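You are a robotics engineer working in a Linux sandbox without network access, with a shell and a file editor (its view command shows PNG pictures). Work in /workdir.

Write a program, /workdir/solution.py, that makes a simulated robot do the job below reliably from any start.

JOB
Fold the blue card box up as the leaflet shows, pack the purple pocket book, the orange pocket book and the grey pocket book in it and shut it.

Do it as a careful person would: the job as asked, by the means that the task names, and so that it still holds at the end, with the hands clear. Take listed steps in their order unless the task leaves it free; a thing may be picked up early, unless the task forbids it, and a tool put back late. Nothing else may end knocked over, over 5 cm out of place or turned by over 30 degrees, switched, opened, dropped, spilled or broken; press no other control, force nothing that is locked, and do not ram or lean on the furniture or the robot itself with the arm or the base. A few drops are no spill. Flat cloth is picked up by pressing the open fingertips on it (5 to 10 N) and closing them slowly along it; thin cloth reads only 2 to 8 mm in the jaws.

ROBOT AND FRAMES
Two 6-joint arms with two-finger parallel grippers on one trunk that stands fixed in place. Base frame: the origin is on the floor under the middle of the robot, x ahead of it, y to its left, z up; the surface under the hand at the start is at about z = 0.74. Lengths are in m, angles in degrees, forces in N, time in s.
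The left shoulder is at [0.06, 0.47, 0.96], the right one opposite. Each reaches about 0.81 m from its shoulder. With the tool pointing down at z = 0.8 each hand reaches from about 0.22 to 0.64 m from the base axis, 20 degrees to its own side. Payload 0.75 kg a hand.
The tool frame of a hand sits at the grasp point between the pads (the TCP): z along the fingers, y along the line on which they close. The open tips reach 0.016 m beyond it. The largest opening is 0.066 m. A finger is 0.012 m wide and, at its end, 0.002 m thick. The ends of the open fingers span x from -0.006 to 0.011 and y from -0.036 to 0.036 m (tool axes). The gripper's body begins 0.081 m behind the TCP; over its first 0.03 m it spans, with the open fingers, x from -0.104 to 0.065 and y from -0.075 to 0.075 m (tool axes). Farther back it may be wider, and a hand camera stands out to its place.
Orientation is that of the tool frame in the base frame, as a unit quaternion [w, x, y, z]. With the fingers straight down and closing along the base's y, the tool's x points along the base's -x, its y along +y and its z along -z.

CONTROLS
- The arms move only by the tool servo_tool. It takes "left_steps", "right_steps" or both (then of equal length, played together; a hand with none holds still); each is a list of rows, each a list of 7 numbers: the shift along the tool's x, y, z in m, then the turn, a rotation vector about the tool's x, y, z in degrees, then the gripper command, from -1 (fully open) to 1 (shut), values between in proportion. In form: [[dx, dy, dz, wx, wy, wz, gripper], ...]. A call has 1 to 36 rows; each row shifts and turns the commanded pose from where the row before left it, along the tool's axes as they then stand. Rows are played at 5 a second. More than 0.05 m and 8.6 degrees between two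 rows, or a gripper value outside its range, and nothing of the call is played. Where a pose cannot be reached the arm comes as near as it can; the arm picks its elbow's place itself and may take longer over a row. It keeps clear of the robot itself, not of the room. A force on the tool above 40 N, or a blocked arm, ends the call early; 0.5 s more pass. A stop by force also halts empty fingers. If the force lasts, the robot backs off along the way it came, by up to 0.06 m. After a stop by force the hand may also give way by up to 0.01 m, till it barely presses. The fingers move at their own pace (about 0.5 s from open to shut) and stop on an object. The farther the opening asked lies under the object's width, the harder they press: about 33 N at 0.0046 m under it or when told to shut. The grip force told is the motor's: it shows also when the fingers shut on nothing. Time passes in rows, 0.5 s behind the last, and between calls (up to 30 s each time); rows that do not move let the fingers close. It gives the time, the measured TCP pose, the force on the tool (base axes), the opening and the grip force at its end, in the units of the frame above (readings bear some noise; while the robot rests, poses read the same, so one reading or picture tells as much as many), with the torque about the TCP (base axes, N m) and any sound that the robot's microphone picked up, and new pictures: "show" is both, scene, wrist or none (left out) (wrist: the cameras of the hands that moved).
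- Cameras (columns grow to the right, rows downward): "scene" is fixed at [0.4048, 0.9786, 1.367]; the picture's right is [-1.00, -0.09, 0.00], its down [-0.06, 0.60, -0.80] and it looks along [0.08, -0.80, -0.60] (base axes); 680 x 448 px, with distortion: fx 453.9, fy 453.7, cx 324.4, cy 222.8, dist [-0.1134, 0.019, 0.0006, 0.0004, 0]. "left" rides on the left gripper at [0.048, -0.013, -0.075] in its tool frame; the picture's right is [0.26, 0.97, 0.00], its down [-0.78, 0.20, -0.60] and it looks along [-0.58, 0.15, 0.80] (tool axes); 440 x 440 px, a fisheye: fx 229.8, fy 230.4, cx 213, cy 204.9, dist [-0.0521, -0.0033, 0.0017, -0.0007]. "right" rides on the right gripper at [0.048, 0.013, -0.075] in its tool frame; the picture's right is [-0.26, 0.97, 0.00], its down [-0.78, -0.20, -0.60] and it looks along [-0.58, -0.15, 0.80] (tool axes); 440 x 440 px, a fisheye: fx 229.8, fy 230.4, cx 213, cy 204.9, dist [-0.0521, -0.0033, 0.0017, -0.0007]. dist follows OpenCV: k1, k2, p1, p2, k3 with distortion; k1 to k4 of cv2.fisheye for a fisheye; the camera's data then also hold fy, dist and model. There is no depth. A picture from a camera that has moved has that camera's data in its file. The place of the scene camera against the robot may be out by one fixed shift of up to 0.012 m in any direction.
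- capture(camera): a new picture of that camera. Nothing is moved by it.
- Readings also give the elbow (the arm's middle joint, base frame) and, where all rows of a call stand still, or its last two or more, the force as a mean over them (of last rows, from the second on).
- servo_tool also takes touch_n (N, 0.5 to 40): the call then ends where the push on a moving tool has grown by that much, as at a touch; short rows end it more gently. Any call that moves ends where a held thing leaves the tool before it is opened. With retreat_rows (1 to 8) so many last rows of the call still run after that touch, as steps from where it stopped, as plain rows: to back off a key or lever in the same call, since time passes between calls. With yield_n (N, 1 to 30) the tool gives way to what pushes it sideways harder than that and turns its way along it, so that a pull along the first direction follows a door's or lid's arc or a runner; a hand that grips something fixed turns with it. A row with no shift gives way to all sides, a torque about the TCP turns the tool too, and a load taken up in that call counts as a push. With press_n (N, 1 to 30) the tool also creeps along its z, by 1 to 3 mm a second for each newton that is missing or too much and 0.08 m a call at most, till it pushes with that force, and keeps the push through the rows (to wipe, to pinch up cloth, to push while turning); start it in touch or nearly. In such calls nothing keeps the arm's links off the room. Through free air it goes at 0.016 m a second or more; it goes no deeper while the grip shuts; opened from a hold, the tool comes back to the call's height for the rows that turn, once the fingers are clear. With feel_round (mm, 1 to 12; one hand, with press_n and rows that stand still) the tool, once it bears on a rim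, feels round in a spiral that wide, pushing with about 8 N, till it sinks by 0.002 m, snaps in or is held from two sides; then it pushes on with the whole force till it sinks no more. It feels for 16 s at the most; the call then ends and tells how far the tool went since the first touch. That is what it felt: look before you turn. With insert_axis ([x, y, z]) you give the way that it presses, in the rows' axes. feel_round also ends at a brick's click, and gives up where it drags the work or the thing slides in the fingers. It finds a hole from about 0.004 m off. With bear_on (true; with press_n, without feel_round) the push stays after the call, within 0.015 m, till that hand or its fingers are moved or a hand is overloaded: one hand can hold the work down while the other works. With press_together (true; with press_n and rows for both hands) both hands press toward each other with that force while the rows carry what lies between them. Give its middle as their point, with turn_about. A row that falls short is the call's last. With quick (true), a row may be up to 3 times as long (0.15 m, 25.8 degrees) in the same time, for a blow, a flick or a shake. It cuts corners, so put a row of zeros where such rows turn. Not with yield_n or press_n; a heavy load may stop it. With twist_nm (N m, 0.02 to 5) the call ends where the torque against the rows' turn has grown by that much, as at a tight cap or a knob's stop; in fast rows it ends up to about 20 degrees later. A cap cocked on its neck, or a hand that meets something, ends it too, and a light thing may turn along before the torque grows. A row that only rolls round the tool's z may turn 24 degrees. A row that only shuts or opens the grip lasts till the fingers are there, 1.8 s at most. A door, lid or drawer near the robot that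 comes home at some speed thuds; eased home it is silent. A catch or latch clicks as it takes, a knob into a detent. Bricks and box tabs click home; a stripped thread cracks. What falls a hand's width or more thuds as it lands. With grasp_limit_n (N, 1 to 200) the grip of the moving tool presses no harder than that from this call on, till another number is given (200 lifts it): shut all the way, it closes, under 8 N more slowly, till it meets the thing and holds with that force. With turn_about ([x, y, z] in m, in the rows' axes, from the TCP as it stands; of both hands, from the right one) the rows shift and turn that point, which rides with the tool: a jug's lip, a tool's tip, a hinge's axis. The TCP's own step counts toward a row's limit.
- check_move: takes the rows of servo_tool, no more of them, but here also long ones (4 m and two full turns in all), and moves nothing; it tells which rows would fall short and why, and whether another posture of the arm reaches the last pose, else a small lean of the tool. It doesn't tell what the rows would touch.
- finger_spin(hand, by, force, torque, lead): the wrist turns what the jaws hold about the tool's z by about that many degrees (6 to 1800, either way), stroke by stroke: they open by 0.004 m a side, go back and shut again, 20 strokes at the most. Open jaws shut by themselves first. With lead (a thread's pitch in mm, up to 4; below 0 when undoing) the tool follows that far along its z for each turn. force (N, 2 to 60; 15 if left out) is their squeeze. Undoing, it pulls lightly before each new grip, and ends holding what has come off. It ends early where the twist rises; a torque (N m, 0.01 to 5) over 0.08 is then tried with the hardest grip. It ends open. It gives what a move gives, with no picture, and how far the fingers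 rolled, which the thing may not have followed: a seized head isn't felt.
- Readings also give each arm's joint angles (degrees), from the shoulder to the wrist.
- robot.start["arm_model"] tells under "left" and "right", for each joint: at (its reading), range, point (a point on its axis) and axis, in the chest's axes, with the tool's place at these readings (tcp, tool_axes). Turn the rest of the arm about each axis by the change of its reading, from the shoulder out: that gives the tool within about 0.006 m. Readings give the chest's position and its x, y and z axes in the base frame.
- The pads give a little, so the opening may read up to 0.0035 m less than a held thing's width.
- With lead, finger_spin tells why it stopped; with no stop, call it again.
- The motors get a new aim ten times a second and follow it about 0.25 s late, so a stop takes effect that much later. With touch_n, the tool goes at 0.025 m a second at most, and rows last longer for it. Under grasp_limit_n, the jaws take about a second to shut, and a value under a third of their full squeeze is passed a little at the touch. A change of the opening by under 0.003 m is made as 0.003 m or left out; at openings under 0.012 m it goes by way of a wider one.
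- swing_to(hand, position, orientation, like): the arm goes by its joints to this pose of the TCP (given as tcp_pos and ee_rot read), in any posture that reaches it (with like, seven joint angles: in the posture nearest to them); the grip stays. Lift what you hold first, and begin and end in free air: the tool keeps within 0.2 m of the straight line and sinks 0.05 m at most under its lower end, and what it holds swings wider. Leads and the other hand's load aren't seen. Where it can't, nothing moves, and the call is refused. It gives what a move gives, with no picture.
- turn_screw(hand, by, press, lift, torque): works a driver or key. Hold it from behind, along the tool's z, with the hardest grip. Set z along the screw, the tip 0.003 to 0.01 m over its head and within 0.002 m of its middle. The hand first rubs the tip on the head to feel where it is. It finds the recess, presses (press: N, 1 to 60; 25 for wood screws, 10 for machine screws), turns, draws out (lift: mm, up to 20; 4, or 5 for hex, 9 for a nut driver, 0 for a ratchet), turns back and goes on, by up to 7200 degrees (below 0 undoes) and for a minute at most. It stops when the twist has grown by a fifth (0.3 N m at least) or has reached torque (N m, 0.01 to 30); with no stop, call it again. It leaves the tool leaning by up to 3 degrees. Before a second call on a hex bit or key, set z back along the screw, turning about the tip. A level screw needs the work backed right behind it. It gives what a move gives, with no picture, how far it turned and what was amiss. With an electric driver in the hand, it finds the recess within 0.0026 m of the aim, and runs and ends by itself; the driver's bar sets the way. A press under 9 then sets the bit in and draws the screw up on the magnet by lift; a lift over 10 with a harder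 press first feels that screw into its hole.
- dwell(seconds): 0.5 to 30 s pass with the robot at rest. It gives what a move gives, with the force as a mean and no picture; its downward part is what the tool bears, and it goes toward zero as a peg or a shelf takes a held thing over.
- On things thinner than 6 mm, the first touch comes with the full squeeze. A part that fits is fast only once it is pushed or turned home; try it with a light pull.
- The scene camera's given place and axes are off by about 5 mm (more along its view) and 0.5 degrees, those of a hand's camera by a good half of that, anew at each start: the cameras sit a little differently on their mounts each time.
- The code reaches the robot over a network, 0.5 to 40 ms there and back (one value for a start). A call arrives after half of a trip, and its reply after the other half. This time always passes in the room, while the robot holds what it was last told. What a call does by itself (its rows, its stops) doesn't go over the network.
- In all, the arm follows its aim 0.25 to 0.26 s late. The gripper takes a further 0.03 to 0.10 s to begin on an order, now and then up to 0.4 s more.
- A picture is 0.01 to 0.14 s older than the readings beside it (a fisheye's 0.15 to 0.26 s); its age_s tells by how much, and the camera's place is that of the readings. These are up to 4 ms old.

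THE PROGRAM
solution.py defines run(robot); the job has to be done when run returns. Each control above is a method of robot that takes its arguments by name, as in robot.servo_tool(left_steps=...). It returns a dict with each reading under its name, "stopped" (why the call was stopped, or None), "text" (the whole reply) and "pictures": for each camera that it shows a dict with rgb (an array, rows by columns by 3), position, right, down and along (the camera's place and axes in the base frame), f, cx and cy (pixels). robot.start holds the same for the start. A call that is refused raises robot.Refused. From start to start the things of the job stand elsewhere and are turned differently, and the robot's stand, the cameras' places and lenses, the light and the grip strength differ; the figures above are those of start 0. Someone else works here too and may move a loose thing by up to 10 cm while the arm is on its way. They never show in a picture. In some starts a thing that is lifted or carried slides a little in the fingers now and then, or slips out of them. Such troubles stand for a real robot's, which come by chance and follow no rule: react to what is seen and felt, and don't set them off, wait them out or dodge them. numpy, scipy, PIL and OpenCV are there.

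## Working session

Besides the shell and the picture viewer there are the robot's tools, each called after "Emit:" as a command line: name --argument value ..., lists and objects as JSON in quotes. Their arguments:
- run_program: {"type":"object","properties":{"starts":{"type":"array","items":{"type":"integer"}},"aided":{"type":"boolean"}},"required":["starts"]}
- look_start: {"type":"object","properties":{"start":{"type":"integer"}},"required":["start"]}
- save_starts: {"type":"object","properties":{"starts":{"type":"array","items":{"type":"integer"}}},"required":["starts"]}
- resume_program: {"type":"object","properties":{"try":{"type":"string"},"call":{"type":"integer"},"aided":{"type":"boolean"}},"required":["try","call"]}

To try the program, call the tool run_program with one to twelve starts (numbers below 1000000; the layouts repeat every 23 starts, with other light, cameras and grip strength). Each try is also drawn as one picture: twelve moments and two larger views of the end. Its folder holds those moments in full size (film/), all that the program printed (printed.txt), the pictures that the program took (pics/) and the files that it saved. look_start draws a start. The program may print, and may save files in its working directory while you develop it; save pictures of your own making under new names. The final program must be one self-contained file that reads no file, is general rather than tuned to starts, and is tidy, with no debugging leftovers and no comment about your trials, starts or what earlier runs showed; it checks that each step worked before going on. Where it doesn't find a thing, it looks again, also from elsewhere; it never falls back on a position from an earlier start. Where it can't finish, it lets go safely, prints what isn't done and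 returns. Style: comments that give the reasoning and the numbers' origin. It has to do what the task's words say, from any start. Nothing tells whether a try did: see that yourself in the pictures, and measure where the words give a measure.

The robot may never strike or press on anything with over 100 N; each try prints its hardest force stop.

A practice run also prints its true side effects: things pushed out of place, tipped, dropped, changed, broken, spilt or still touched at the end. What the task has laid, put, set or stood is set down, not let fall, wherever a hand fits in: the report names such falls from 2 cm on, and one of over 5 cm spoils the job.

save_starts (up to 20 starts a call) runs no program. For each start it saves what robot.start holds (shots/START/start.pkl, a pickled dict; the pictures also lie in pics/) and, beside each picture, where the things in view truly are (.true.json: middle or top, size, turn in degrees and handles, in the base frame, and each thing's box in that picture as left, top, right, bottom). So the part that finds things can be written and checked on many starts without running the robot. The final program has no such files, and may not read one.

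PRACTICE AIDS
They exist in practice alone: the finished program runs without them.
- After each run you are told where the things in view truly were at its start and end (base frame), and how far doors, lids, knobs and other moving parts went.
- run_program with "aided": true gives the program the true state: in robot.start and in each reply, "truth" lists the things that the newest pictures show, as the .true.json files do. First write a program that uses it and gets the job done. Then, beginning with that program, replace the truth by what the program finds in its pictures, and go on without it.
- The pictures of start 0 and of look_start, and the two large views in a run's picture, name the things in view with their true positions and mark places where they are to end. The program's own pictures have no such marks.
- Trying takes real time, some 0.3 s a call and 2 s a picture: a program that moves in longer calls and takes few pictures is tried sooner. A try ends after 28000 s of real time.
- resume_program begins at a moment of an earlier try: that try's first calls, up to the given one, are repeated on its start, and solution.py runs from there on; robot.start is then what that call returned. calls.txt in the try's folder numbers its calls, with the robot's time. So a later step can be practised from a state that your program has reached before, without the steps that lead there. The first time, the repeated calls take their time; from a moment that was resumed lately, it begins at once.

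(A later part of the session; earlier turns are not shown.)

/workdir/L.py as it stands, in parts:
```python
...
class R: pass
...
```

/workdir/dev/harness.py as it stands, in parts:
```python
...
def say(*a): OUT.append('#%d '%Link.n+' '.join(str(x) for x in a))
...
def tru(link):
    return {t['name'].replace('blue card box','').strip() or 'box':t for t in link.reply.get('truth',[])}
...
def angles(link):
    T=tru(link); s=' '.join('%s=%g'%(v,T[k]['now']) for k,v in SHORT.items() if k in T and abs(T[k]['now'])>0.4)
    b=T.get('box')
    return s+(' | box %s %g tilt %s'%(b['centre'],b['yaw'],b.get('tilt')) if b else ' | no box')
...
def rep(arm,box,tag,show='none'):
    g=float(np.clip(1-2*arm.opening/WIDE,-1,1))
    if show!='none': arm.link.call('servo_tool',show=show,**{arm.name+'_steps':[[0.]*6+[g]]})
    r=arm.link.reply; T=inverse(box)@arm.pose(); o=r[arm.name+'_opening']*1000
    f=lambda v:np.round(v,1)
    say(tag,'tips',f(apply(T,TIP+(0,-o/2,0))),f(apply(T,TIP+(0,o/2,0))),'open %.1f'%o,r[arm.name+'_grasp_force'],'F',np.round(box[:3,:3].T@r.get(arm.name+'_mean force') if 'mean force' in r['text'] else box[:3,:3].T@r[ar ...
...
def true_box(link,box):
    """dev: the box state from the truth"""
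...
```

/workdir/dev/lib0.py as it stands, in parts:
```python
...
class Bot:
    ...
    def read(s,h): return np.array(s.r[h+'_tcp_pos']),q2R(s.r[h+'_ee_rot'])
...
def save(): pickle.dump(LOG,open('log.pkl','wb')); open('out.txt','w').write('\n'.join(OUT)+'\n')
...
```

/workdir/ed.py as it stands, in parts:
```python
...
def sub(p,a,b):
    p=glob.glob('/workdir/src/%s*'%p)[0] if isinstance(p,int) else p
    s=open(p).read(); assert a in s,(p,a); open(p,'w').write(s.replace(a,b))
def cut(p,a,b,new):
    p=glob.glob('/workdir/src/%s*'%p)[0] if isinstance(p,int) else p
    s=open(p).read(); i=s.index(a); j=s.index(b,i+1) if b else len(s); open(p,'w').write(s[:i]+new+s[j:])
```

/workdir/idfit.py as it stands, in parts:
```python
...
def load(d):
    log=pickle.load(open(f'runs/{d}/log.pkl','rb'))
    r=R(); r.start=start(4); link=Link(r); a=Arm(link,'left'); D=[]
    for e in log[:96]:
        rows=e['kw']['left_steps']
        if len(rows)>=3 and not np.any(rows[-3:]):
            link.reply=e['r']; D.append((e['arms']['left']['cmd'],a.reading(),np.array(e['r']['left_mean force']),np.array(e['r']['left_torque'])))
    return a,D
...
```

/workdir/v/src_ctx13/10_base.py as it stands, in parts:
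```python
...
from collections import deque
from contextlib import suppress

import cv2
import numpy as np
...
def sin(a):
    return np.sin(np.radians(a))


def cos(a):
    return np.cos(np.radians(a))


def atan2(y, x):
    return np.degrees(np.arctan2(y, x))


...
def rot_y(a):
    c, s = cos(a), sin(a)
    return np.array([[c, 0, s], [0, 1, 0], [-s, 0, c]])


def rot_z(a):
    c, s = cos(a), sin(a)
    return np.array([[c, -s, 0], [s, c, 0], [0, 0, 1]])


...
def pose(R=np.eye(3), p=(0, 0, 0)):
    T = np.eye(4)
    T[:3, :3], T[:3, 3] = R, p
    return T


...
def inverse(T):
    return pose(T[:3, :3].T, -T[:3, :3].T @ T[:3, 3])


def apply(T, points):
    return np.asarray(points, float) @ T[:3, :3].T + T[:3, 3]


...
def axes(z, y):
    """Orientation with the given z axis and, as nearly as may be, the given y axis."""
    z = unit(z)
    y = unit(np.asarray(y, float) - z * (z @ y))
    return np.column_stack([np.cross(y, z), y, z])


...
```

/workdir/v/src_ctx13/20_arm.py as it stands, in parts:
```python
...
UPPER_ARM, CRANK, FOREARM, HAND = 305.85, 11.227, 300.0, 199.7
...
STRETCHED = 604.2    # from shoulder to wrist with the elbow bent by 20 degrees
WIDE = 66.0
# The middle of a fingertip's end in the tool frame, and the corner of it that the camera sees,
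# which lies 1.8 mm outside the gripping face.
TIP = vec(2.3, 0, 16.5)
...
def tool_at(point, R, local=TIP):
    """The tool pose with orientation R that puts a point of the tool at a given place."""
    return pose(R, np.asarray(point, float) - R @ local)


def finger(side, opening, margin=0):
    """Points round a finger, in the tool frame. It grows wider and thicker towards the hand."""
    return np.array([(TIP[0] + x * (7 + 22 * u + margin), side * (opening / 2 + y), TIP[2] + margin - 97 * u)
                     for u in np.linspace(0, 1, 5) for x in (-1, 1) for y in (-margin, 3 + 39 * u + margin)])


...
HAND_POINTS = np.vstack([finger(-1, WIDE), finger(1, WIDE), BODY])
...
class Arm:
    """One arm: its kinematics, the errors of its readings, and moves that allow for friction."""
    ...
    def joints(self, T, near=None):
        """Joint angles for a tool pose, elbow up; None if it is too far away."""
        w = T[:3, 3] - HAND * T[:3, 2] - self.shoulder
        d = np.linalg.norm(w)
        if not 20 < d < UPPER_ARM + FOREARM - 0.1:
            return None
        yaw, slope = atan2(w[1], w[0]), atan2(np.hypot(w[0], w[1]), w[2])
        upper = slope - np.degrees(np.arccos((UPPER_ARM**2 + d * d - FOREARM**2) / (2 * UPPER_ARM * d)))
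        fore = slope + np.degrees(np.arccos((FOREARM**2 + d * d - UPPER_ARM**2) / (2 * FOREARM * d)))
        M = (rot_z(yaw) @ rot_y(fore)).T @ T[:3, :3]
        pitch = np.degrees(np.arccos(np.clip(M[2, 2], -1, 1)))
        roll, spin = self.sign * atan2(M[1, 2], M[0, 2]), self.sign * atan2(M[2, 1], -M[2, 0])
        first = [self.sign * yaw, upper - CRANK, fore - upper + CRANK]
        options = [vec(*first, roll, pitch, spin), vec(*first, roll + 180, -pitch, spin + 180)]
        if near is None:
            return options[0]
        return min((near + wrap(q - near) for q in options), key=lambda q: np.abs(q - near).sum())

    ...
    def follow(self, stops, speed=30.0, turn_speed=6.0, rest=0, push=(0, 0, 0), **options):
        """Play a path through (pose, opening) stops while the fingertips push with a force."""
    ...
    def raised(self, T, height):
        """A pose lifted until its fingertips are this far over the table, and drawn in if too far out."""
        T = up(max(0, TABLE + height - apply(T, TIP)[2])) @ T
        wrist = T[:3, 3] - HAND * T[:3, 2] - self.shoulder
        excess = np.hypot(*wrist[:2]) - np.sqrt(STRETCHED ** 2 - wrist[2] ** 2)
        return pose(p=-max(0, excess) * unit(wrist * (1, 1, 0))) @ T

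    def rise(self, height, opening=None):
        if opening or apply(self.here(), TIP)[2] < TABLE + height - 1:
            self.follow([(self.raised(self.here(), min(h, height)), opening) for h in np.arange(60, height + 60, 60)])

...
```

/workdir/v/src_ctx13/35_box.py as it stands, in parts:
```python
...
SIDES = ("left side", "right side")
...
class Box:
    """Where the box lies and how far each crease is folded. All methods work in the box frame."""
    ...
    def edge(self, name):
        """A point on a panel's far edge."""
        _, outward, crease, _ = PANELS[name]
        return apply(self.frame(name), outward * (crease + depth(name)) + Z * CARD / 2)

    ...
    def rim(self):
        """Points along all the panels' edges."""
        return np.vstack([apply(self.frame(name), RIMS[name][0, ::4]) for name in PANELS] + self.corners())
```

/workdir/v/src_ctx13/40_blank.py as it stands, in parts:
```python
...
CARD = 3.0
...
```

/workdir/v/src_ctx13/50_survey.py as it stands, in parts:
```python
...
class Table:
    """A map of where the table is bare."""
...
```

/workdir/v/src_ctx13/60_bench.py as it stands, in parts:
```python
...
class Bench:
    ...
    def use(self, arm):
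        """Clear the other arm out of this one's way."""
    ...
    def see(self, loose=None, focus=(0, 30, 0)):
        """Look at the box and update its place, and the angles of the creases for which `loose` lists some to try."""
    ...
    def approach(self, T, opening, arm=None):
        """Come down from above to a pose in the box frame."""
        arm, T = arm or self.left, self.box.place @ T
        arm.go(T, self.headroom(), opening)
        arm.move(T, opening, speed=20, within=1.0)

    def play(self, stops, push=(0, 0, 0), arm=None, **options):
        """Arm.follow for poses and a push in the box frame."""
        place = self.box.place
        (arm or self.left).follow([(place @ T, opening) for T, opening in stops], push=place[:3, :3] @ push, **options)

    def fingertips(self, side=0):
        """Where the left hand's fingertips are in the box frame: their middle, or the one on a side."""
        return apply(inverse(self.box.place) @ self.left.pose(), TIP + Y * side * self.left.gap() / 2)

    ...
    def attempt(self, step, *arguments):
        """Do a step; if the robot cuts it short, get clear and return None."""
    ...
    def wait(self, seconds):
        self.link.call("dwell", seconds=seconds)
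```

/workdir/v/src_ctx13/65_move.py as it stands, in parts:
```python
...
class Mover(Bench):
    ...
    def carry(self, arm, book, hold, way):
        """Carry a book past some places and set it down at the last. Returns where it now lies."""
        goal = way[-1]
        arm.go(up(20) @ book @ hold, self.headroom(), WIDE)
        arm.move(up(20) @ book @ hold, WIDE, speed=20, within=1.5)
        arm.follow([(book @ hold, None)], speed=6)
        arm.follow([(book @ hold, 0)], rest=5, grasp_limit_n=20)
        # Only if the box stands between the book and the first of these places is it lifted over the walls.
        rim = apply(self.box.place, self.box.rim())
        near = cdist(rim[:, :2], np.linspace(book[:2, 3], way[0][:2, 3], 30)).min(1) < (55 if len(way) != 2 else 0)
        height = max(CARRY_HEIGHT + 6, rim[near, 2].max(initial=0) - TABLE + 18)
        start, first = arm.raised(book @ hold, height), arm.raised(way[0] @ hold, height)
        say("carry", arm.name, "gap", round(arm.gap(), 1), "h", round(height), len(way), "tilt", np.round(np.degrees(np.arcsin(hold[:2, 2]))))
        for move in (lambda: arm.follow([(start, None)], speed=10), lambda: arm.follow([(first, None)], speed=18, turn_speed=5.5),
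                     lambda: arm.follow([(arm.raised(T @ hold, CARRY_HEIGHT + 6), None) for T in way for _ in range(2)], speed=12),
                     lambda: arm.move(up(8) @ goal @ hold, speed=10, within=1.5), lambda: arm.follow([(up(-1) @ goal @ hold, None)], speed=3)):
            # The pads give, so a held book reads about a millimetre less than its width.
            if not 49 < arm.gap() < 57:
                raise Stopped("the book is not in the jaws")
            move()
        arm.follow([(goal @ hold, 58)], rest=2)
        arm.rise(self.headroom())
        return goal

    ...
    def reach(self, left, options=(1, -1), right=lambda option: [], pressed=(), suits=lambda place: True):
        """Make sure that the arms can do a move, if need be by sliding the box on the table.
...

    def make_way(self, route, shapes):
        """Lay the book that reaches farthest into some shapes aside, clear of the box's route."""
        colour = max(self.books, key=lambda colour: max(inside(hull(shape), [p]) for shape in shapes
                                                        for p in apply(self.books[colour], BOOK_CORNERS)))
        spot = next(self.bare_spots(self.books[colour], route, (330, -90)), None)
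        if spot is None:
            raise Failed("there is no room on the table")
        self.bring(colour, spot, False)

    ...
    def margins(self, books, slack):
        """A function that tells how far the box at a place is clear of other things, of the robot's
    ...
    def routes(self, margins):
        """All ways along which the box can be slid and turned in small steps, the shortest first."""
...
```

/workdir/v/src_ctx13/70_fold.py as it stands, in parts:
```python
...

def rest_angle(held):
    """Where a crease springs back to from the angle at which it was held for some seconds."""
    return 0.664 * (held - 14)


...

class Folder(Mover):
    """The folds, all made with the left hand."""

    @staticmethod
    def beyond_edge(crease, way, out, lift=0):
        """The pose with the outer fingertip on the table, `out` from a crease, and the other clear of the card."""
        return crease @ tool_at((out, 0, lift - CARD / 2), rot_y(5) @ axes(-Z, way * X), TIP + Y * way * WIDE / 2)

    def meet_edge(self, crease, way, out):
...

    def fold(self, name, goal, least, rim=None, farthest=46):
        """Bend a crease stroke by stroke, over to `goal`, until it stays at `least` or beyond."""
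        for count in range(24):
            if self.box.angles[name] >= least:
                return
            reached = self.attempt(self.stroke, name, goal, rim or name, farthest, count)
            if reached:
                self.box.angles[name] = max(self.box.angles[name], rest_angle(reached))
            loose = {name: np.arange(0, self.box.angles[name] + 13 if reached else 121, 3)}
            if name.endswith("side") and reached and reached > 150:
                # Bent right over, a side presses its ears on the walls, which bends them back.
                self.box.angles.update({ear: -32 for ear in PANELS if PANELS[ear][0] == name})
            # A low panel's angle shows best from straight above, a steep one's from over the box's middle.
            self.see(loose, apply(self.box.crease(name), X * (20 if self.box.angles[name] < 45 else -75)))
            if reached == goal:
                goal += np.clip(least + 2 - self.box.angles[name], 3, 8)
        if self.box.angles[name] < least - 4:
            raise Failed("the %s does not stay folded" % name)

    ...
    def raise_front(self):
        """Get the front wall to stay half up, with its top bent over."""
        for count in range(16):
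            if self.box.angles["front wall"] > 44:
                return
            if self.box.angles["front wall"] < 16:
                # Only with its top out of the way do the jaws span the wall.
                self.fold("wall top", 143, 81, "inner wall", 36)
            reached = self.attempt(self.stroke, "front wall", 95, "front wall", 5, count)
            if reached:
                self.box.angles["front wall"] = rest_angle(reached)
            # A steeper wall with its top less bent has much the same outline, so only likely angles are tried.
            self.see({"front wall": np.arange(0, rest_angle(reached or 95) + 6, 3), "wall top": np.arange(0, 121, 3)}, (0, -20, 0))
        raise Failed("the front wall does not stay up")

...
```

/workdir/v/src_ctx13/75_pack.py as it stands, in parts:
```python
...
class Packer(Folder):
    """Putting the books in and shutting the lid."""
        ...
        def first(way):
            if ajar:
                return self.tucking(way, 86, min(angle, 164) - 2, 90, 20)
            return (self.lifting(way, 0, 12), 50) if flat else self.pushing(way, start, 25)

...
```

```bash
cd /workdir && cat > lf.py <<'E'
# lf.py glob: how near hand and box came to the leaflet
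exec(open('L.py').read()); exec(open('dev/hooks.py').read()); import sys
for d in sorted(glob.glob('runs/'+sys.argv[1])):
    LOG=pickle.load(open(d+'/log.pkl','rb')); link=R(); link.reply={}; Lf=None; hb=(1e9,); bb=(1e9,)
    for e in LOG:
        link.reply={**link.reply,**e['r']}; T=tru(link)
        if Lf is None and 'box leaflet' in T:
            t=T['box leaflet']; Lf=pose(rot_z(t['yaw']),np.array(t['centre'])*1000)
            if len(sys.argv)>2: print(t)
            if Lf[0,0]<0: Lf=Lf@pose(rot_z(180))
            if abs(Lf[0,0])<0.7: Lf=Lf@pose(rot_z(-90*np.sign(Lf[1,0])))
        if Lf is None: continue
        arm=Arm.__new__(Arm); arm.__dict__.update(e['arms']['left']['all']); arm.link=link
        if 'left_tcp_pos' not in link.reply: continue
        p=apply(inverse(Lf)@arm.pose(),HAND_POINTS); p=p[np.abs(p[:,1])<190]
        if len(p): k=p[:,0].argmax(); hb=min(hb,(-p[k,0],e['n'],*p[k,1:]))
        if 'box' in T and len(T)>8:
            B=true_box(link,Box(np.eye(4))); p=apply(inverse(Lf)@B.place,B.rim()); p=p[np.abs(p[:,1])<190]
            if len(p): k=p[:,0].argmax(); bb=min(bb,(-p[k,0],e['n'],*p[k,1:]))
    print(d[5:],'hand',np.round(hb),'box',np.round(bb))
E
python3 lf.py '091_start51' v; python3 lf.py '09*'
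```

```text
{'name': 'box leaflet', 'centre': [0.823, 0.317, 0.873], 'size': [0.42, 0.193, 0.265], 'yaw': -97.0, 'tilt': 0, 'foot_top_z': [0.74, 1.005]}
091_start51 hand [ 138. 1314. -123.  -11.] box [  80.  680.  -74. -133.]
090_start24 hand [199. 685.  77.  33.] box [  46.  686.   87. -133.]
090_start27 hand [1.e+09] box [1.e+09]
090_start31 hand [177. 275. 176.  95.] box [ 183.  629.  -74. -133.]
090_start33 hand [115. 246. 182.  27.] box [ 165.  288.  120. -130.]
090_start35 hand [1.e+09] box [1.e+09]
090_start45 hand [ 173. 1049.  126.   14.] box [ 221. 1028.  100. -133.]
091_start24 hand [ 192.  482. -165.   29.] box [ 132.  486.  -17. -133.]
091_start27 hand [1.e+09] box [1.e+09]
091_start33 hand [117. 268. 173.   7.] box [ 165.  309.  120. -131.]
091_start51 hand [ 138. 1314. -123.  -11.] box [  80.  680.  -74. -133.]
091_start60 hand [151. 880. 186.  -4.] box [ 160.  582.  129. -133.]
091_start64 hand [1.e+09] box [1.e+09]
```

```bash
cd /workdir && cat rv.py; cat > mg.py <<'E'
exec(open('L.py').read()); exec(open('dev/hooks.py').read()); import sys
for d in sorted(sum([glob.glob('runs/'+a) for a in sys.argv[1:]],[])):
    LOG=pickle.load(open(d+'/log.pkl','rb')); J=Packer.__new__(Packer); J.table=Table.__new__(Table); J.table.__dict__.update(pickle.load(open(d+'/table.pkl','rb')))
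    last=None; out=[]
    for e in LOG:
        b=e['bench']
        if not b or not b['box']: continue
        if last is not None and np.abs(last-b['box']['place']).max()<1e-6: continue
        last=b['box']['place']; J.box=Box(**b['box']); m=J.margins(b['d']['books'],12)(last)
        if m[:2].min()<3: out.append('#%d:%d/%d'%(e['n'],m[0],min(m[1],99)))
    print(d[5:],len(out),*out[:14])
E
python3 mg.py '086*' '090*' '091*'
```

```text
exec(open('L.py').read()); import sys
def bench(run,n=None):
    d=glob.glob('runs/'+run)[0]; LOG=pickle.load(open(d+'/log.pkl','rb')); link=R(); link.reply={}
    for e in LOG:
        link.reply={**link.reply,**e['r']}
        if e['n']==n: break
    J=Packer.__new__(Packer); J.__dict__.update(e['bench']['d']); J.link=link; J.box=Box(**e['bench']['box'])
    for k in ('left','right'):
        a=Arm.__new__(Arm); a.__dict__.update(e['arms'][k]['all']); a.link=link; setattr(J,k,a)
    J.table=Table.__new__(Table); J.table.__dict__.update(pickle.load(open(d+'/table.pkl','rb')))
    return J
P=lambda T:(*T[:2,3].astype(int).tolist(),int(yaw_of(T)))
086_start0 0
086_start11 5 #221:62/-3 #521:52/-12 #536:50/-15 #1240:-4/99 #1250:-9/99
086_start12 3 #365:-3/98 #381:-3/98 #397:-3/98
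086_start19 5 #541:-3/99 #549:-3/99 #567:-3/99 #607:-3/99 #622:-3/99
086_start21 0
086_start8 6 #219:-6/45 #237:-6/56 #255:-6/74 #275:-6/60 #295:-3/67 #298:-3/66
090_start24 19 #472:-9/99 #490:-14/99 #508:-21/99 #527:-28/99 #544:-38/99 #561:-44/99 #579:-52/99 #602:-56/99 #618:-58/99 #636:-58/99 #662:-78/99 #678:-81/99 #693:-85/99 #702:-45/99
090_start27 0
090_start31 6 #186:-3/45 #203:-6/54 #221:-6/75 #237:-6/60 #257:-6/66 #260:-6/66
090_start33 0
090_start35 3 #366:-3/64 #383:-3/64 #400:-3/62
090_start45 3 #420:-3/99 #436:-6/99 #454:-9/99
091_start24 3 #455:-8/92 #474:-8/92 #502:-8/99
091_start27 2 #398:-6/99 #414:-6/99
091_start33 0
091_start51 18 #150:-6/77 #168:-9/94 #187:-9/99 #205:-6/99 #216:-3/99 #220:-3/99 #242:-8/90 #262:-3/75 #480:18/-3 #506:15/-6 #523:6/-6 #541:3/-9 #559:3/-9 #578:-9/-12
091_start60 0
091_start64 2 #476:-21/99 #491:-25/99
```

```bash
cd /workdir && cat fl.py | head -40; python3 fl.py 091 | cut -c1-200 | tail -30
```

```text
exec(open('L.py').read()); import sys
rows=[]
for d in sorted(sum((glob.glob('runs/'+g+'*') for g in sys.argv[1:]),[])):
    LOG=pickle.load(open(d+'/log.pkl','rb')); link=R(); link.reply={}; S={}
    for e in LOG:
        link.reply={**link.reply,**e['r']}
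        if not e['bench'] or not e['bench']['box']: continue
        S[e['n']]=(e['arms']['left']['all'],{k:v for k,v in link.reply.items() if k.startswith('left')})
    def st(n):
        a=Arm.__new__(Arm); a.__dict__.update(S[n][0]); a.link=R(); a.link.reply=S[n][1]; T=a.pose(); o=a.gap()
        return [apply(T,TIP+Y*s*o/2) for s in (1,-1)],o,np.array(S[n][1]['left_contact_force']),T,S[n][1]['left_grasp_force']
    for l in open(d+'/out.txt'):
        m=re.match(r'#(\d+) met (-?[\d.]+)',l)
        if m: nm,floor=int(m[1]),float(m[2])
        m=re.match(r'#(\d+) ([a-z ]+) (-[\d.]+) o=([\d.]+) O=.*open ([\d.]+)',l)
        if m:
            n=int(m[1]); t,_,Fm,T,_=st(nm); w=int(t[1][2]<t[0][2]); zm=t[w][2]-TABLE-floor; out=unit((t[w]-t[1-w])*(1,1,0)); rad=(t[w]-vec(60,470,0))*(1,1,0)
            a,b,c=st(n-3),st(n-2),st(n-1)
            rows.append((float(m[5])>=57.5,float(m[3]),zm,Fm[2],a[0][w][2]-TABLE-floor,b[0][w][2]-TABLE-floor,b[0][1-w][2]-TABLE-floor,b[1],b[4],b[2][2],c[1]-b[1],c[4],c[2][2],out@unit(rad),abs(out@unit(rad)),np.linalg.norm(rad),w,floor,'side' in m[2],'wing' in m[2],'top' in m[2]))
A=np.array(rows,float); pickle.dump(A,open('v/fl.pkl','wb')); print(len(A),A[:,0].mean())
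for k,nme in enumerate('low zmet Fmet zbefore zafter zhold o1 g1 Fz do g2 Fz2 radial absrad reach way floor side wing top'.split(),1):
    o=np.argsort(A[:,k]+1e-6*np.random.rand(len(A))); q=np.array_split(o,4)
    print(nme.ljust(8),' '.join('%6.2f:%.2f'%(np.median(A[i,k]),A[i,0].mean()) for i in q))
69 0.5942028985507246
low       -2.90:0.28  -2.90:0.53  -2.30:0.82  -1.70:0.76
zmet       0.02:0.67   0.38:0.65   1.11:0.71   2.36:0.35
Fmet      -4.05:0.50  -2.80:0.82  -1.40:0.59   2.40:0.47
zbefore   -0.13:0.56  -0.03:0.94   0.17:0.59   1.35:0.29
zafter    -0.12:0.56   0.15:0.82   0.35:0.82   1.34:0.18
zhold      2.36:0.56   2.63:0.76   2.80:0.88   4.20:0.18
o1        58.05:0.22  62.70:0.65  65.00:0.65  65.50:0.88
g1         3.30:0.44   4.80:0.65   6.30:0.71   7.10:0.59
Fz        10.25:0.50  12.50:0.65  14.50:0.71  18.20:0.53
do        -0.50:0.28  -0.20:0.82   0.00:0.65   0.00:0.65
g2         3.00:0.50   4.80:0.47   6.00:0.65   6.90:0.76
Fz2       17.25:0.67  19.20:0.59  21.50:0.53  25.90:0.59
radial    -0.47:0.56   0.17:0.65   0.49:0.53   0.86:0.65
absrad     0.05:0.61   0.39:0.65   0.59:0.47   0.87:0.65
reach    326.48:0.50 435.16:0.59 495.59:0.59 558.78:0.71
way        0.00:0.67   0.00:0.35   1.00:0.82   1.00:0.53
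floor     -1.40:0.39  -0.20:0.76   0.10:0.76   1.20:0.47
side       0.00:0.50   0.00:0.71   0.00:0.71   1.00:0.47
wing       0.00:0.56   0.00:0.71   0.00:0.59   1.00:0.53
top        0.00:0.61   0.00:0.53   0.00:0.47   1.00:0.76
```

```bash
cd /workdir && sed -e '/^A=np.array/,$d' fl.py | sed -e 's/^            rows.append.*/            print(d[14:],n,"".join(x[0] for x in m[2].split()),"+" if float(m[5])>=57.5 else "-","fl%.1f F%.0f"%(floor,st(nm-2)[2][2]-st(nm-4)[2][2]),"z %.1f %.1f %.1f"%(st(nm-1)[0][w][2]-TABLE-floor,zm,a[0][w][2]-TABLE-floor),m[3],"o%.0f"%b[1],"r%.1f"%(out@unit(rad)))/' > fl2.py; python3 fl2.py 091 | paste - - | column -t -s $'\t'
```

```text
bash: column: command not found
```

```bash
cd /workdir && python3 fl2.py 091 2>&1 | sort -k4,4 -k9,9n | cut -d' ' -f3- | paste - - -d'|'
```

```text
rs + fl0.3 F13 z 0.5 -0.2 0.0 -2.3 o66 r0.8|rs + fl-1.3 F-0 z 0.1 -0.2 -0.3 -2.9 o65 r0.2
rlw + fl2.4 F14 z 0.8 -0.1 0.3 -1.7 o65 r0.5|lf + fl-0.2 F10 z 0.3 0.0 0.1 -2.3 o66 r0.9
rlw + fl-3.0 F11 z 0.0 0.0 0.0 -2.9 o63 r0.5|lf + fl-1.7 F10 z 1.1 -0.0 0.1 -2.3 o66 r0.9
ls + fl0.0 F11 z 0.5 0.0 -0.1 -2.9 o62 r0.5|rs + fl0.2 F6 z 0.0 -0.0 -0.1 -2.0 o66 r0.2
ls + fl-1.0 F0 z 0.6 0.0 -0.2 -2.6 o62 r0.3|ls + fl0.7 F5 z 0.2 0.1 -0.0 -2.0 o66 r0.2
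wt + fl-0.0 F16 z -0.1 0.1 -0.1 -2.9 o65 r0.9|llw + fl1.2 F9 z 1.6 0.2 -0.1 -1.7 o65 r-0.0
lf + fl1.7 F14 z 1.5 0.2 0.2 -1.4 o65 r1.0|rs + fl-0.4 F9 z 1.2 0.2 0.1 -2.3 o66 r0.3
wt + fl0.2 F-0 z 0.8 0.2 0.5 -1.1 o64 r-0.4|wt + fl-0.3 F9 z 0.4 0.2 0.1 -2.9 o63 r0.9
rs + fl0.3 F12 z -0.0 0.2 -0.0 -2.9 o61 r0.5|wt + fl0.0 F7 z 1.2 0.3 -0.1 -2.9 o60 r-0.1
fw + fl0.3 F8 z 1.5 0.5 0.0 -2.9 o62 r-0.9|llw + fl-1.0 F2 z 0.0 0.5 -0.2 -1.7 o65 r0.0
fw + fl-0.0 F6 z 0.0 0.6 0.3 -2.0 o65 r-0.2|rlw + fl0.2 F8 z 2.2 0.6 0.1 -1.7 o66 r0.4
lf + fl-0.2 F15 z 0.4 0.6 0.4 -2.0 o66 r0.9|rlw + fl0.1 F12 z 1.0 0.6 0.3 -1.7 o66 r0.5
ls + fl-0.4 F3 z 0.2 0.9 0.1 -2.9 o64 r-0.8|rlw + fl-0.1 F9 z 1.7 0.9 0.2 -2.0 o65 r0.4
wt + fl0.0 F9 z 3.1 1.0 0.2 -2.3 o64 r0.8|wt + fl-0.6 F-0 z 0.4 1.0 0.2 -2.0 o64 r-0.3
lf + fl-0.1 F16 z 0.6 1.0 -0.1 -2.6 o65 r1.0|wt + fl0.1 F1 z 1.1 1.1 0.0 -2.9 o61 r-0.8
fw + fl0.1 F8 z 2.5 1.1 -0.1 -1.7 o63 r0.6|llw + fl-0.3 F7 z 0.0 1.2 -0.0 -2.0 o66 r0.0
rlw + fl0.2 F10 z 0.3 1.2 -0.1 -1.7 o65 r0.2|fw + fl-0.2 F9 z 3.0 1.3 -0.0 -2.9 o62 r0.8
llw + fl-0.3 F12 z 0.5 1.4 0.1 -2.0 o66 r0.0|llw + fl0.0 F4 z 1.2 1.4 -0.1 -2.9 o62 r-0.0
wt + fl0.1 F9 z 0.8 1.5 0.1 -2.3 o64 r-0.8|rs + fl1.9 F8 z 3.2 1.7 -0.0 -1.4 o65 r0.6
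llw + fl-1.0 F11 z 0.8 2.3 -0.1 -2.9 o64 r0.3|fw + fl-0.3 F2 z 1.2 2.4 -0.1 -2.9 o61 r-0.9
ls + fl-0.0 F10 z 2.6 2.5 0.0 -2.0 o66 r0.4|llw - fl-1.0 F3 z -0.1 -0.2 0.2 -1.1 o64 r0.0
rs - fl-1.8 F9 z 0.0 -0.1 -0.0 -2.6 o65 r0.3|lf - fl-1.5 F11 z 0.6 0.0 -0.2 -2.9 o56 r0.9
lf - fl1.7 F14 z 0.1 0.1 0.4 -1.7 o65 r1.0|lf - fl-1.6 F8 z 0.2 0.1 0.3 -2.0 o64 r0.9
ls - fl-1.3 F10 z 0.7 0.1 -0.1 -2.9 o64 r0.3|fw - fl-0.7 F9 z 0.2 0.2 0.1 -2.9 o59 r-0.6
rs - fl-1.7 F-0 z -0.0 0.3 0.1 -2.9 o62 r0.2|lf - fl1.4 F16 z 0.6 0.4 -0.2 -2.9 o60 r1.0
fw - fl-0.5 F4 z 0.0 0.4 -0.3 -2.9 o58 r-0.6|rs - fl0.1 F7 z 0.1 0.4 -0.3 -1.4 o65 r0.3
ls - fl-0.0 F14 z 1.8 0.6 -0.1 -2.9 o61 r0.5|ls - fl-3.1 F5 z -0.0 0.8 1.4 -2.9 o65 r0.6
lf - fl0.0 F8 z 3.1 0.8 0.3 -2.3 o65 r0.8|lf - fl0.1 F11 z 2.8 1.1 -0.3 -2.9 o62 r0.8
rs - fl1.6 F10 z 3.3 1.2 0.3 -2.0 o65 r0.6|wt - fl-0.8 F0 z -0.2 1.4 0.2 -2.9 o57 r-0.4
rlw - fl2.2 F15 z 2.6 1.5 -0.1 -2.9 o58 r0.5|ls - fl-3.4 F5 z -0.3 1.5 1.9 -2.9 o63 r0.5
ls - fl-2.2 F6 z 0.1 1.8 0.6 -2.9 o63 r0.5|ls - fl1.2 F1 z 1.6 2.2 1.2 -2.9 o63 r-0.8
ls - fl1.1 F1 z 1.9 2.7 1.4 -2.9 o61 r-0.8|llw - fl0.3 F-1 z 5.2 2.8 2.6 -2.9 o58 r-0.0
rlw - fl2.5 F18 z 3.3 2.9 2.4 -2.9 o56 r0.5|llw - fl0.3 F3 z -0.3 2.9 2.4 -2.9 o58 r-0.1
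llw - fl0.2 F0 z 3.4 3.0 2.7 -2.9 o57 r-0.0|llw - fl-0.0 F4 z 2.8 3.2 3.0 -2.9 o55 r-0.0
llw - fl0.1 F5 z 1.9 3.2 3.0 -2.9 o55 r-0.0|
```

```bash
cd /workdir && cat ed.py && cat > e1.py <<'E'
from ed import *
cut(70,'class Folder(Mover):','    def fold(self, name, goal','''class Stroke:
    """The geometry of one bend of a crease. One finger holds the card down before the crease;
    the other takes the panel's far edge and is rocked up over the first."""

    def __init__(self, crease, edge, goal, farthest):
        out, _, height = apply(inverse(crease), edge)
        self.crease, self.out, self.height, self.flat = crease, out, max(height, 0), height < 6
        self.length, self.angle = np.hypot(out, self.height), atan2(self.height, out)
        # The holding finger stands as far from the crease as the jaws allow, which gives the most bend.
        self.stand = stand = WIDE - out if self.flat else np.clip(WIDE - 5 - max(0, out) - 1.5 * sin(self.angle), 5, farthest)
        # The hand is rocked to this tilt.
        top = 45 if self.angle < 42 else 35
        while self.bend(top) > goal and top > 10:
            top -= 1
        # There the jaws close further, until the edge would meet the holding finger.
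        goal = min(goal, top + 88 + asin((stand * cos(top) - 2.5 * sin(top) - 1.3) / self.length))
        closed = (stand * sin(goal) + 1.5 + 2.3 * cos(goal)) / sin(goal - top) if goal > top + 90 else self.span(top, goal)
        self.top, self.goal, self.closed = top, goal, max(closed, NARROW)
        # On the way up the jaws are told to close to this, so that they keep squeezing.
        self.pinch = max(self.span(top) - 12, self.closed, 30, stand * cos(top) + 12)

    def bend(self, tilt):
        """The crease's angle with the hand rocked to a tilt."""
        return tilt + asin((self.height + self.stand * sin(tilt)) / self.length)

    def span(self, tilt, bent=None):
        """The opening at which the jaws then touch the edge."""
        return self.stand * cos(tilt) + self.length * cos((bent or self.bend(tilt)) - tilt) - 2.5 * sin(tilt)

    def tool(self, way, tilt, opening, lift=0):
        """The hand's pose. The holding fingertip rolls back a little as the hand rocks."""
        return self.crease @ tool_at((-self.stand - 1.8 - 0.07 * max(tilt, 0), 0, 1.3 + lift), rot_y(-tilt) @ axes(-Z, way * X),
                                     TIP - Y * way * (opening / 2 + 1.8))

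    def pinching(self, way, tilt):
        return self.tool(way, tilt, max(self.span(tilt), self.pinch)), self.pinch

    def beyond_edge(self, way, distance, lift=0):
        """The pose with the outer fingertip on the table beyond a flat panel's edge, and the other clear of the card."""
        return self.crease @ tool_at((self.out + distance, 0, lift - CARD / 2), rot_y(5) @ axes(-Z, way * X), TIP + Y * way * WIDE / 2)


class Folder(Mover):
    """The folds, all made with the left hand."""

    def meet_edge(self, stroke, way):
        """Feel for the table well beyond a flat panel's edge, then draw the fingertip in until it nudges the blank.

        Moves the stroke to where the edge then lies, and returns the height at which the table was felt."""
        # The finger comes down wide, since a folded panel may stand on that edge.
        self.approach(stroke.beyond_edge(way, 18, 6), WIDE)
        self.play([(stroke.beyond_edge(way, 7, 4), None)], speed=4)
        self.play([(stroke.beyond_edge(way, 7), None)], speed=1.5)
        self.play([(stroke.beyond_edge(way, 7), None)], -4 * Z)
        floor = self.fingertips(way)[2]
        # A fingertip that bears on the table sticks to it, and one that rises too far passes over the card.
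        lift = floor + 0.6
        for _ in range(3):
            self.play([(stroke.beyond_edge(way, 5, lift + 0.4), None)], speed=1)
            self.play([(stroke.beyond_edge(way, -5, lift), None)], -3 * stroke.crease[:3, 0], speed=2)
            over = self.fingertips(way)[2] - floor
            say("over %.1f" % over)
            if over < CARD:
                break
            lift -= over - 0.6
        stroke.crease = stroke.crease @ pose(p=(apply(inverse(stroke.crease), self.fingertips(way))[0] - stroke.out) * X)
        self.rep("met %.1f" % floor, stroke.crease)
        return floor

    def lift_edge(self, stroke, way, count):
        """Pinch a flat panel's edge and lift it off the table. Returns whether it is still held."""
        arm, outward, floor = self.left, stroke.crease[:3, 0], self.meet_edge(stroke, way)
        # The hand rocks until the outer fingertip just leaves the table; then the other bears all the load.
        # That is a matter of tenths of a millimetre, so each new try takes it a little differently.
        for low in np.arange(-2.9, 0, 0.3):
            self.play([(stroke.tool(way, low, WIDE), None)], -15 * Z, turn_speed=1.2)
            if self.fingertips(way)[2] > floor + (-0.1, -0.3, 0.1, -0.5)[count % 4]:
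                break
        # The jaws are told to close by so little that a holding finger which slips does not get to the crease.
        self.play([(stroke.tool(way, low, WIDE), 56)], -15 * Z - 2 * outward, rest=5, grasp_limit_n=5)
        stroke.stand, stroke.crease = arm.gap() - stroke.out, stroke.crease @ pose(p=(arm.gap() - WIDE) * X)
        # Only friction lifts the edge. Rather than squeeze harder, the hand drags at the blank as
        # hard as the table lets it; and it goes slowly, so that the crease has time to give.
        self.play([(stroke.tool(way, 0, stroke.span(0)), None)], -25 * Z - 3 * outward, turn_speed=1.2)
        self.play([(pose(p=-0.2 * min(tilt, 14) * outward) @ stroke.tool(way, tilt, stroke.span(tilt)), None)
                   for tilt in (0, 0, 2, 4, 6, *np.linspace(8, LIFTED, 27))], -25 * Z - 6.5 * outward, grasp_limit_n=9)
        self.rep("%s %.1f o=%.1f O=%.1f" % (stroke.name, low, stroke.stand + stroke.out, stroke.span(LIFTED)), stroke.crease)
        return arm.gap() >= 57.5

    def take_edge(self, stroke, way):
        """Stand the holding finger on the card, and gently pinch the edge of a panel that is already raised."""
        self.approach(stroke.tool(way, 0, WIDE, 4), WIDE)
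        self.play([(stroke.tool(way, 0, WIDE), None)], speed=1.5)
        self.play([(stroke.tool(way, 0, WIDE), None)], -11 * Z)
        self.play([stroke.pinching(way, 0)], -11 * Z, rest=6, grasp_limit_n=5)
        self.play([stroke.pinching(way, 0)], -21 * Z)

    def rock(self, stroke, way, squeeze):
        """Rock the pinched edge over and hold it there while the crease sets. Returns the angle reached, or 0 after a slip."""
        press, reached = -21 * Z - 3 * stroke.crease[:3, 0], stroke.bend(stroke.top)
        tilts = np.linspace(LIFTED if stroke.flat else 0, stroke.top, 16 if stroke.angle < 42 else 8)
        self.play([stroke.pinching(way, tilt) for tilt in tilts], press, grasp_limit_n=squeeze)
        self.rep("%s top %d d=%.0f O=%.1f" % (stroke.name, stroke.top, stroke.stand, stroke.span(stroke.top)), stroke.crease)
        if self.left.gap() >= stroke.pinch + 2:
            self.wait(3)
            return reached
        # Card that was low still keeps the jaws apart at the top, unless the finger has slipped off its edge.
        if stroke.height <= 15:
            return 0
        if stroke.pinch > stroke.closed + 3:
            openings = np.arange(stroke.closed, stroke.pinch - 3, 4)[::-1]
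            self.play([(stroke.tool(way, stroke.top, opening), opening) for opening in openings], press, rest=1, grasp_limit_n=15)
            self.rep("closed g=%.0f end=%.1f" % (stroke.goal, stroke.closed), stroke.crease)
        self.wait(6)
        return stroke.goal

    def release(self, stroke, way, tilt):
        """Let the panel spring back gently, with the holding finger still on the card, and rise."""
        gap = self.left.gap()
        stops = [(stroke.tool(way, tilt, min(WIDE, opening + 6)), opening) for opening in np.arange(WIDE, max(12, gap + 3), -6)[::-1]]
        self.play([(stroke.tool(way, tilt, min(WIDE, gap + 4)), None), *stops], -12 * Z)
        self.play([(stroke.tool(way, less, WIDE), WIDE) for less in np.linspace(tilt, 0, 8)], -6 * Z, turn_speed=7)
        self.play([(stroke.tool(way, 0, WIDE, lift), None) for lift in (6, 70)], speed=20)

    def bend(self, name, goal, rim, farthest, count):
        """Bend a crease towards an angle in one stroke, by the far edge of the panel `rim`.

        The holding finger stays within `farthest` of the crease. Returns the angle reached, or 0 after a slip."""
        self.keep_off()
        arm, crease = self.use(self.left), self.box.crease(name)
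        if name in SIDES:
            # A side that lies far from the shoulder is worked on near its closer end.
            away = apply(inverse(self.box.place @ crease), arm.shoulder)[1]
            crease = crease @ pose(p=np.sign(away) * np.clip(abs(away) - 430, 0, 40) * Y)
        # From above, a panel that is raised by less than 16 degrees cannot be told from a flat one.
        if self.box.angles[name] < 16:
            self.box.angles[name] = 0
        stroke = Stroke(crease, self.box.edge(rim), goal, farthest)
        stroke.name = name

        def poses(way):
            rocked = [stroke.tool(way, tilt, WIDE) for tilt in np.linspace(0, stroke.top, 4)]
            feeling = [stroke.beyond_edge(way, 18)] if stroke.flat else []
            return [stroke.tool(way, 0, WIDE, 80), *feeling, *rocked, stroke.tool(way, stroke.top, 20)]

        way = self.reach(poses, pressed=apply(crease, [(0, 0, 0), (-stroke.stand, 0, 0)]))
        if not stroke.flat:
            self.take_edge(stroke, way)
        elif not self.lift_edge(stroke, way, count):
            self.release(stroke, way, LIFTED)
            return 0
        # Squeezed hard, a panel with a second crease in it would buckle at that one.
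        reached = self.rock(stroke, way, 6 if not stroke.flat else 9 if rim == name else 7)
        self.release(stroke, way, stroke.top)
        return reached

''')
sub(70,'def rest_angle(held):','''LIFTED = 21    # once the hand has rocked this far, a flat panel's edge no longer slips off the finger


def rest_angle(held):''')
sub(70,'self.attempt(self.stroke, name, goal','self.attempt(self.bend, name, goal')
sub(70,'self.attempt(self.stroke, "front wall"','self.attempt(self.bend, "front wall"')
sub(10,'def atan2(y, x):','''def asin(ratio):
    return np.degrees(np.arcsin(np.clip(ratio, -1, 1)))


def acos(ratio):
    return 90 - asin(ratio)


def atan2(y, x):''')
sub(20,'np.degrees(np.arccos((UPPER_ARM**2 + d * d - FOREARM**2) / (2 * UPPER_ARM * d)))','acos((UPPER_ARM**2 + d * d - FOREARM**2) / (2 * UPPER_ARM * d))')
sub(20,'np.degrees(np.arccos((FOREARM**2 + d * d - UPPER_ARM**2) / (2 * FOREARM * d)))','acos((FOREARM**2 + d * d - UPPER_ARM**2) / (2 * FOREARM * d))')
sub(20,'np.degrees(np.arccos(np.clip(M[2, 2], -1, 1)))','acos(M[2, 2])')
sub(20,'WIDE = 66.0\n','WIDE, NARROW = 66.0, 12.5    # the largest opening, and the least to which the jaws go directly\n')
sub(65,'''        arm.follow([(goal @ hold, 58)], rest=2)
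''','''        # The jaws open only just, since the fingers' backs may be wedged against the books beside it.
        with suppress(Stopped):
            arm.follow([(goal @ hold, arm.gap() + 3.5)], rest=2)
''')
sub(65,'''    def make_way(self''','''    def keep_off(self):
        """Each stroke drags the box by a centimetre or so. If it has crept up to something, slide it back."""
        margins = self.margins(self.books, 0)
        if margins(self.box.place)[0] < -22:
            route = next((route for route in islice(self.routes(margins), 150) if margins(route[-1])[0] > 0), None)
            if route:
                with suppress(Failed):
                    self.attempt(self.slide, route)
                self.see()

    def make_way(self''')
sub(10,'from contextlib import suppress\n','from contextlib import suppress\nfrom itertools import islice\n')
E
PYTHONPATH=. python3 e1.py && grep -n "def fold(" -B3 src/70_fold.py && python3 mock.py dev/f2.py 1 8 && cat src/30_cam.py src/45_books.py
```

```text
import glob
def sub(p,a,b):
    p=glob.glob('/workdir/src/%s*'%p)[0] if isinstance(p,int) else p
    s=open(p).read(); assert a in s,(p,a); open(p,'w').write(s.replace(a,b))
def cut(p,a,b,new):
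    p=glob.glob('/workdir/src/%s*'%p)[0] if isinstance(p,int) else p
    s=open(p).read(); i=s.index(a); j=s.index(b,i+1) if b else len(s); open(p,'w').write(s[:i]+new+s[j:])
172-        self.release(stroke, way, stroke.top)
173-        return reached
174-
175:    def fold(self, name, goal, least, rim=None, farthest=46):
1 1296s c9 ove lef ove rig rig >429,359,-121 rig >418,322,-92 lef lef ear >423,293,-69 ove ove cal >374,227,-99 loc >376,237,-107 cal cal car cal cal cal pac >301,237,-107 ove ove ove fla >363,188,-69 shu 
8 1415s c6 >470,107,66 ove rig ove lef >476,136,88 rig rig >476,181,88 lef >428,112,21 lef ear >380,141,-16 ove ove >332,86,-47 loc >332,176,-47 car cal car cal car cal pac >356,39,-24 ove >394,33,6 ove >394,18,6 ove fla >326,48,-54 shu 
# --------------------------------------------------------------------------------------- cameras

class Camera:
    """A picture together with the camera that took it."""

    def __init__(self, picture):
        self.rgb = self.raw = np.asarray(picture["rgb"], np.float32)
        u, _, v = np.linalg.svd(np.column_stack([picture[k] for k in ("right", "down", "along")]))
        self.pose = pose(u @ v, np.array(picture["position"]) * 1000)
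        self.focal = vec(picture["f"], picture.get("fy", picture["f"]))
        self.centre = vec(picture["cx"], picture["cy"])
        self.dist = np.r_[picture.get("dist", []), np.zeros(5)]
        self.fisheye = picture.get("model") == "fisheye"
        wood = self.rgb[(blueness(self.rgb) < -0.18) & (self.rgb.sum(-1) > 200)]
        self.wood = np.median(wood, 0) if len(wood) > 200 else vec(220, 155, 80)

    def placed(self, T):
        other = copy.copy(self)
        other.pose = T
        return other

    def project(self, points, T=None):
        T = self.pose if T is None else T
        x, y, z = np.moveaxis((np.asarray(points, float) - T[:3, 3]) @ T[:3, :3], -1, 0)
        k = self.dist
        if self.fisheye:
            r = np.hypot(x, y) + 1e-9
            t = np.minimum(np.arctan2(r, z), 1.5)
            t2 = t * t
            s = t * (1 + t2 * (k[0] + t2 * (k[1] + t2 * (k[2] + t2 * k[3])))) / r
            u, v = x * s, y * s
        else:
            x, y = x / np.maximum(z, 1.0), y / np.maximum(z, 1.0)
            r2 = np.minimum(x * x + y * y, 2.0)
            s = 1 + r2 * (k[0] + r2 * (k[1] + r2 * k[4]))
            u = x * s + 2 * k[2] * x * y + k[3] * (r2 + 2 * x * x)
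            v = y * s + k[2] * (r2 + 2 * y * y) + 2 * k[3] * x * y
        return np.stack([u, v], -1) * self.focal + self.centre

    def sample(self, image, pixels):
        return map_coordinates(image, [pixels[..., 1], pixels[..., 0]], order=1)

    def tint(self, rgb):
        """Redness, blueness and brightness relative to the table's colour.

        Redness is the lack of green against any mix of wood and white, so glare leaves it alone."""
        r, g, b = np.moveaxis(rgb, -1, 0)
        total = r + g + b + 20
        redness = 8 * (b + (r - b) * (self.wood[1] - self.wood[2]) / (self.wood[0] - self.wood[2]) - g) / total
        return np.stack([redness, 2 * (blueness(rgb) - blueness(self.wood)), np.log(total / (self.wood.sum() + 20))], -1)

    def plan_view(self, frame, low, high, step):
        """The picture laid on the xy plane of a frame; rows run along y, columns along x."""
        gx, gy = np.meshgrid(np.arange(low[0], high[0], step), np.arange(low[1], high[1], step))
        pixels = self.project(apply(frame, np.stack([gx, gy, 0 * gx], -1))).astype(np.float32)
        return cv2.remap(self.rgb, pixels[..., 0], pixels[..., 1], cv2.INTER_LINEAR)


def blueness(rgb):
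    """About +0.3 on the card, -0.35 on the wood and 0 on grey and black, in any light."""
    return (rgb[..., 2] - rgb[..., 0]) / (rgb.sum(-1) + 20)


# ----------------------------------------------------------------------------------------- books

# A book's frame lies in the middle of its underside, with y along its long side.
BOOK = vec(54, 82, 17)
BOOK_CORNERS = np.array([(-1, -1, 0), (1, -1, 0), (1, 1, 0), (-1, 1, 0)]) * BOOK / 2
PACKING_ORDER = ("purple", "orange", "grey")
# Redness and blueness of each thing, as Camera.tint gives them.
TINTS = {"wood": (0, 0), "card": (0, 1.02), "purple": (0.83, 0.56), "orange": (0.3, -0.12), "grey": (0, 0.49)}


def colour_masks(tint):
    """Which pixels show which thing. The fingers and the fisheye's rim are black and show none."""
    distance = [np.linalg.norm(tint[..., :2] - t, axis=-1) for t in TINTS.values()]
    nearest = np.where((tint[..., 2] > -1.2) | (tint[..., 1] > 0.95), np.argmin(distance, 0), len(TINTS))
    return {name: nearest == n for n, name in enumerate([*TINTS, "none"])}


def match_book(cover, hidden, step, yaws, rim, band, combine):
    """The book-sized rectangle at whose sides `cover` falls most from a rim inside to a band outside.

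    Returns its score, its middle in mm from the image's corner, and its yaw."""
    half = int(70 / step)
    grid = np.moveaxis(np.mgrid[-half:half + 1, -half:half + 1][::-1], 0, -1) * step
    # What is hidden may or may not be cover, so it counts against the rectangle either way.
    within, beyond = (np.where(hidden, value, cover).astype(np.float32) for value in (0.3, 0.5))
    best = (-np.inf, None, None)

    def mean_in_strip(image, out, along, low, high):
        shape = np.clip(0.5 + np.minimum(np.minimum(out - low, high - out), along) / step, 0, 1)
        return cv2.matchTemplate(image, (shape / shape.sum()).astype(np.float32), cv2.TM_CCORR)

    for yaw in yaws:
        local = grid @ rot_z(yaw)[:2, :2]
        sides = [(way * local[..., k] - BOOK[k] / 2, BOOK[1 - k] / 2 - 2 - np.abs(local[..., 1 - k]))
                 for k in (0, 1) for way in (-1, 1)]
        score = combine([mean_in_strip(within, *side, *rim) - mean_in_strip(beyond, *side, *band) for side in sides])
        row, column = np.unravel_index(np.argmax(score), score.shape)
        if score[row, column] > best[0]:
            best = (score[row, column], (vec(column, row) + half) * step, yaw)
    return best


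def find_book(camera, colour, frame, reach):
    """The pose of a book that lies on a frame's xy plane, within reach of its origin, and a score.

    The score is near 1 for a whole book in plain view and about 0 where there is none."""
    top, low = frame @ up(BOOK[2]), -np.ones(2) * reach - 72
    tint = camera.tint(camera.plan_view(top, low, -low, 3.0))
    if colour == "orange":
        # Overexposed, this book looks like wood; but it is always redder than the wood round it.
        redness = tint[..., 0] * (tint[..., 1] < 0.22)
        around = cv2.medianBlur(np.clip(128 + 200 * redness, 0, 255).astype(np.uint8), 51) / 200 - 0.64
        cover = np.clip((redness - around) / 0.2, -0.3, 1) * (tint[..., 1] < 0.22)
    else:
        cover = np.maximum(0, 1 - np.linalg.norm(tint[..., :2] - TINTS[colour], axis=-1) / np.linalg.norm(TINTS[colour]))
    # Dark planks are nearly as orange, but have no four sharp sides; so the worst side counts most.
    score, spot, yaw = match_book(cover, tint[..., 2] < -1.7, 3.0, np.arange(0, 180, 9), (-12, -2), (8, 17),
                                  lambda steps: 0.7 * np.min(steps, 0) + 0.3 * np.mean(steps, 0))
    # Once more and finely, with this cover's very colour, which tells it from its darker spine.
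    low = low + spot - 84
    tint = camera.tint(camera.plan_view(top, low, low + 169, 1.0))
    own = np.median(tint[60:109, 60:109].reshape(-1, 3), 0)
    cover = np.exp(-(((tint - own) / (0.2, 0.25, 0.35)) ** 2).sum(-1))
    _, spot, yaw = match_book(cover, tint[..., 2] < -2, 1.0, yaw + np.arange(-15, 15.1, 1.5), (-7, 0), (0, 7),
                              lambda steps: np.mean(steps, 0))
    return frame @ pose(rot_z(yaw), (*(low + spot), 0)), score
```

```bash
cd /workdir && cat vw.py | head -20; python3 - <<'E'
import pickle,numpy as np
from PIL import Image
LOG=pickle.load(open('/workdir/runs/091_start60/log.pkl','rb'))
ims=[list(e['r']['pictures'].values())[0]['rgb'] for e in LOG if e['n'] in (608,618,642)]
Image.fromarray(np.hstack(ims).astype(np.uint8)).save('/workdir/v/a.png')
E
```

```text
# vw.py run n1 n2 ... : pictures with the true model drawn
exec(open('L.py').read()); import sys
d=glob.glob('runs/'+sys.argv[1]+'*')[0]; N=list(map(int,sys.argv[2:])); ims=[]
for c in cams(d,min(N)-1):
    if c.n in N: ims.append(cv2.resize(c.raw[:290],None,fx=1.5,fy=1.5,interpolation=cv2.INTER_CUBIC))
sheet(ims,2)
```

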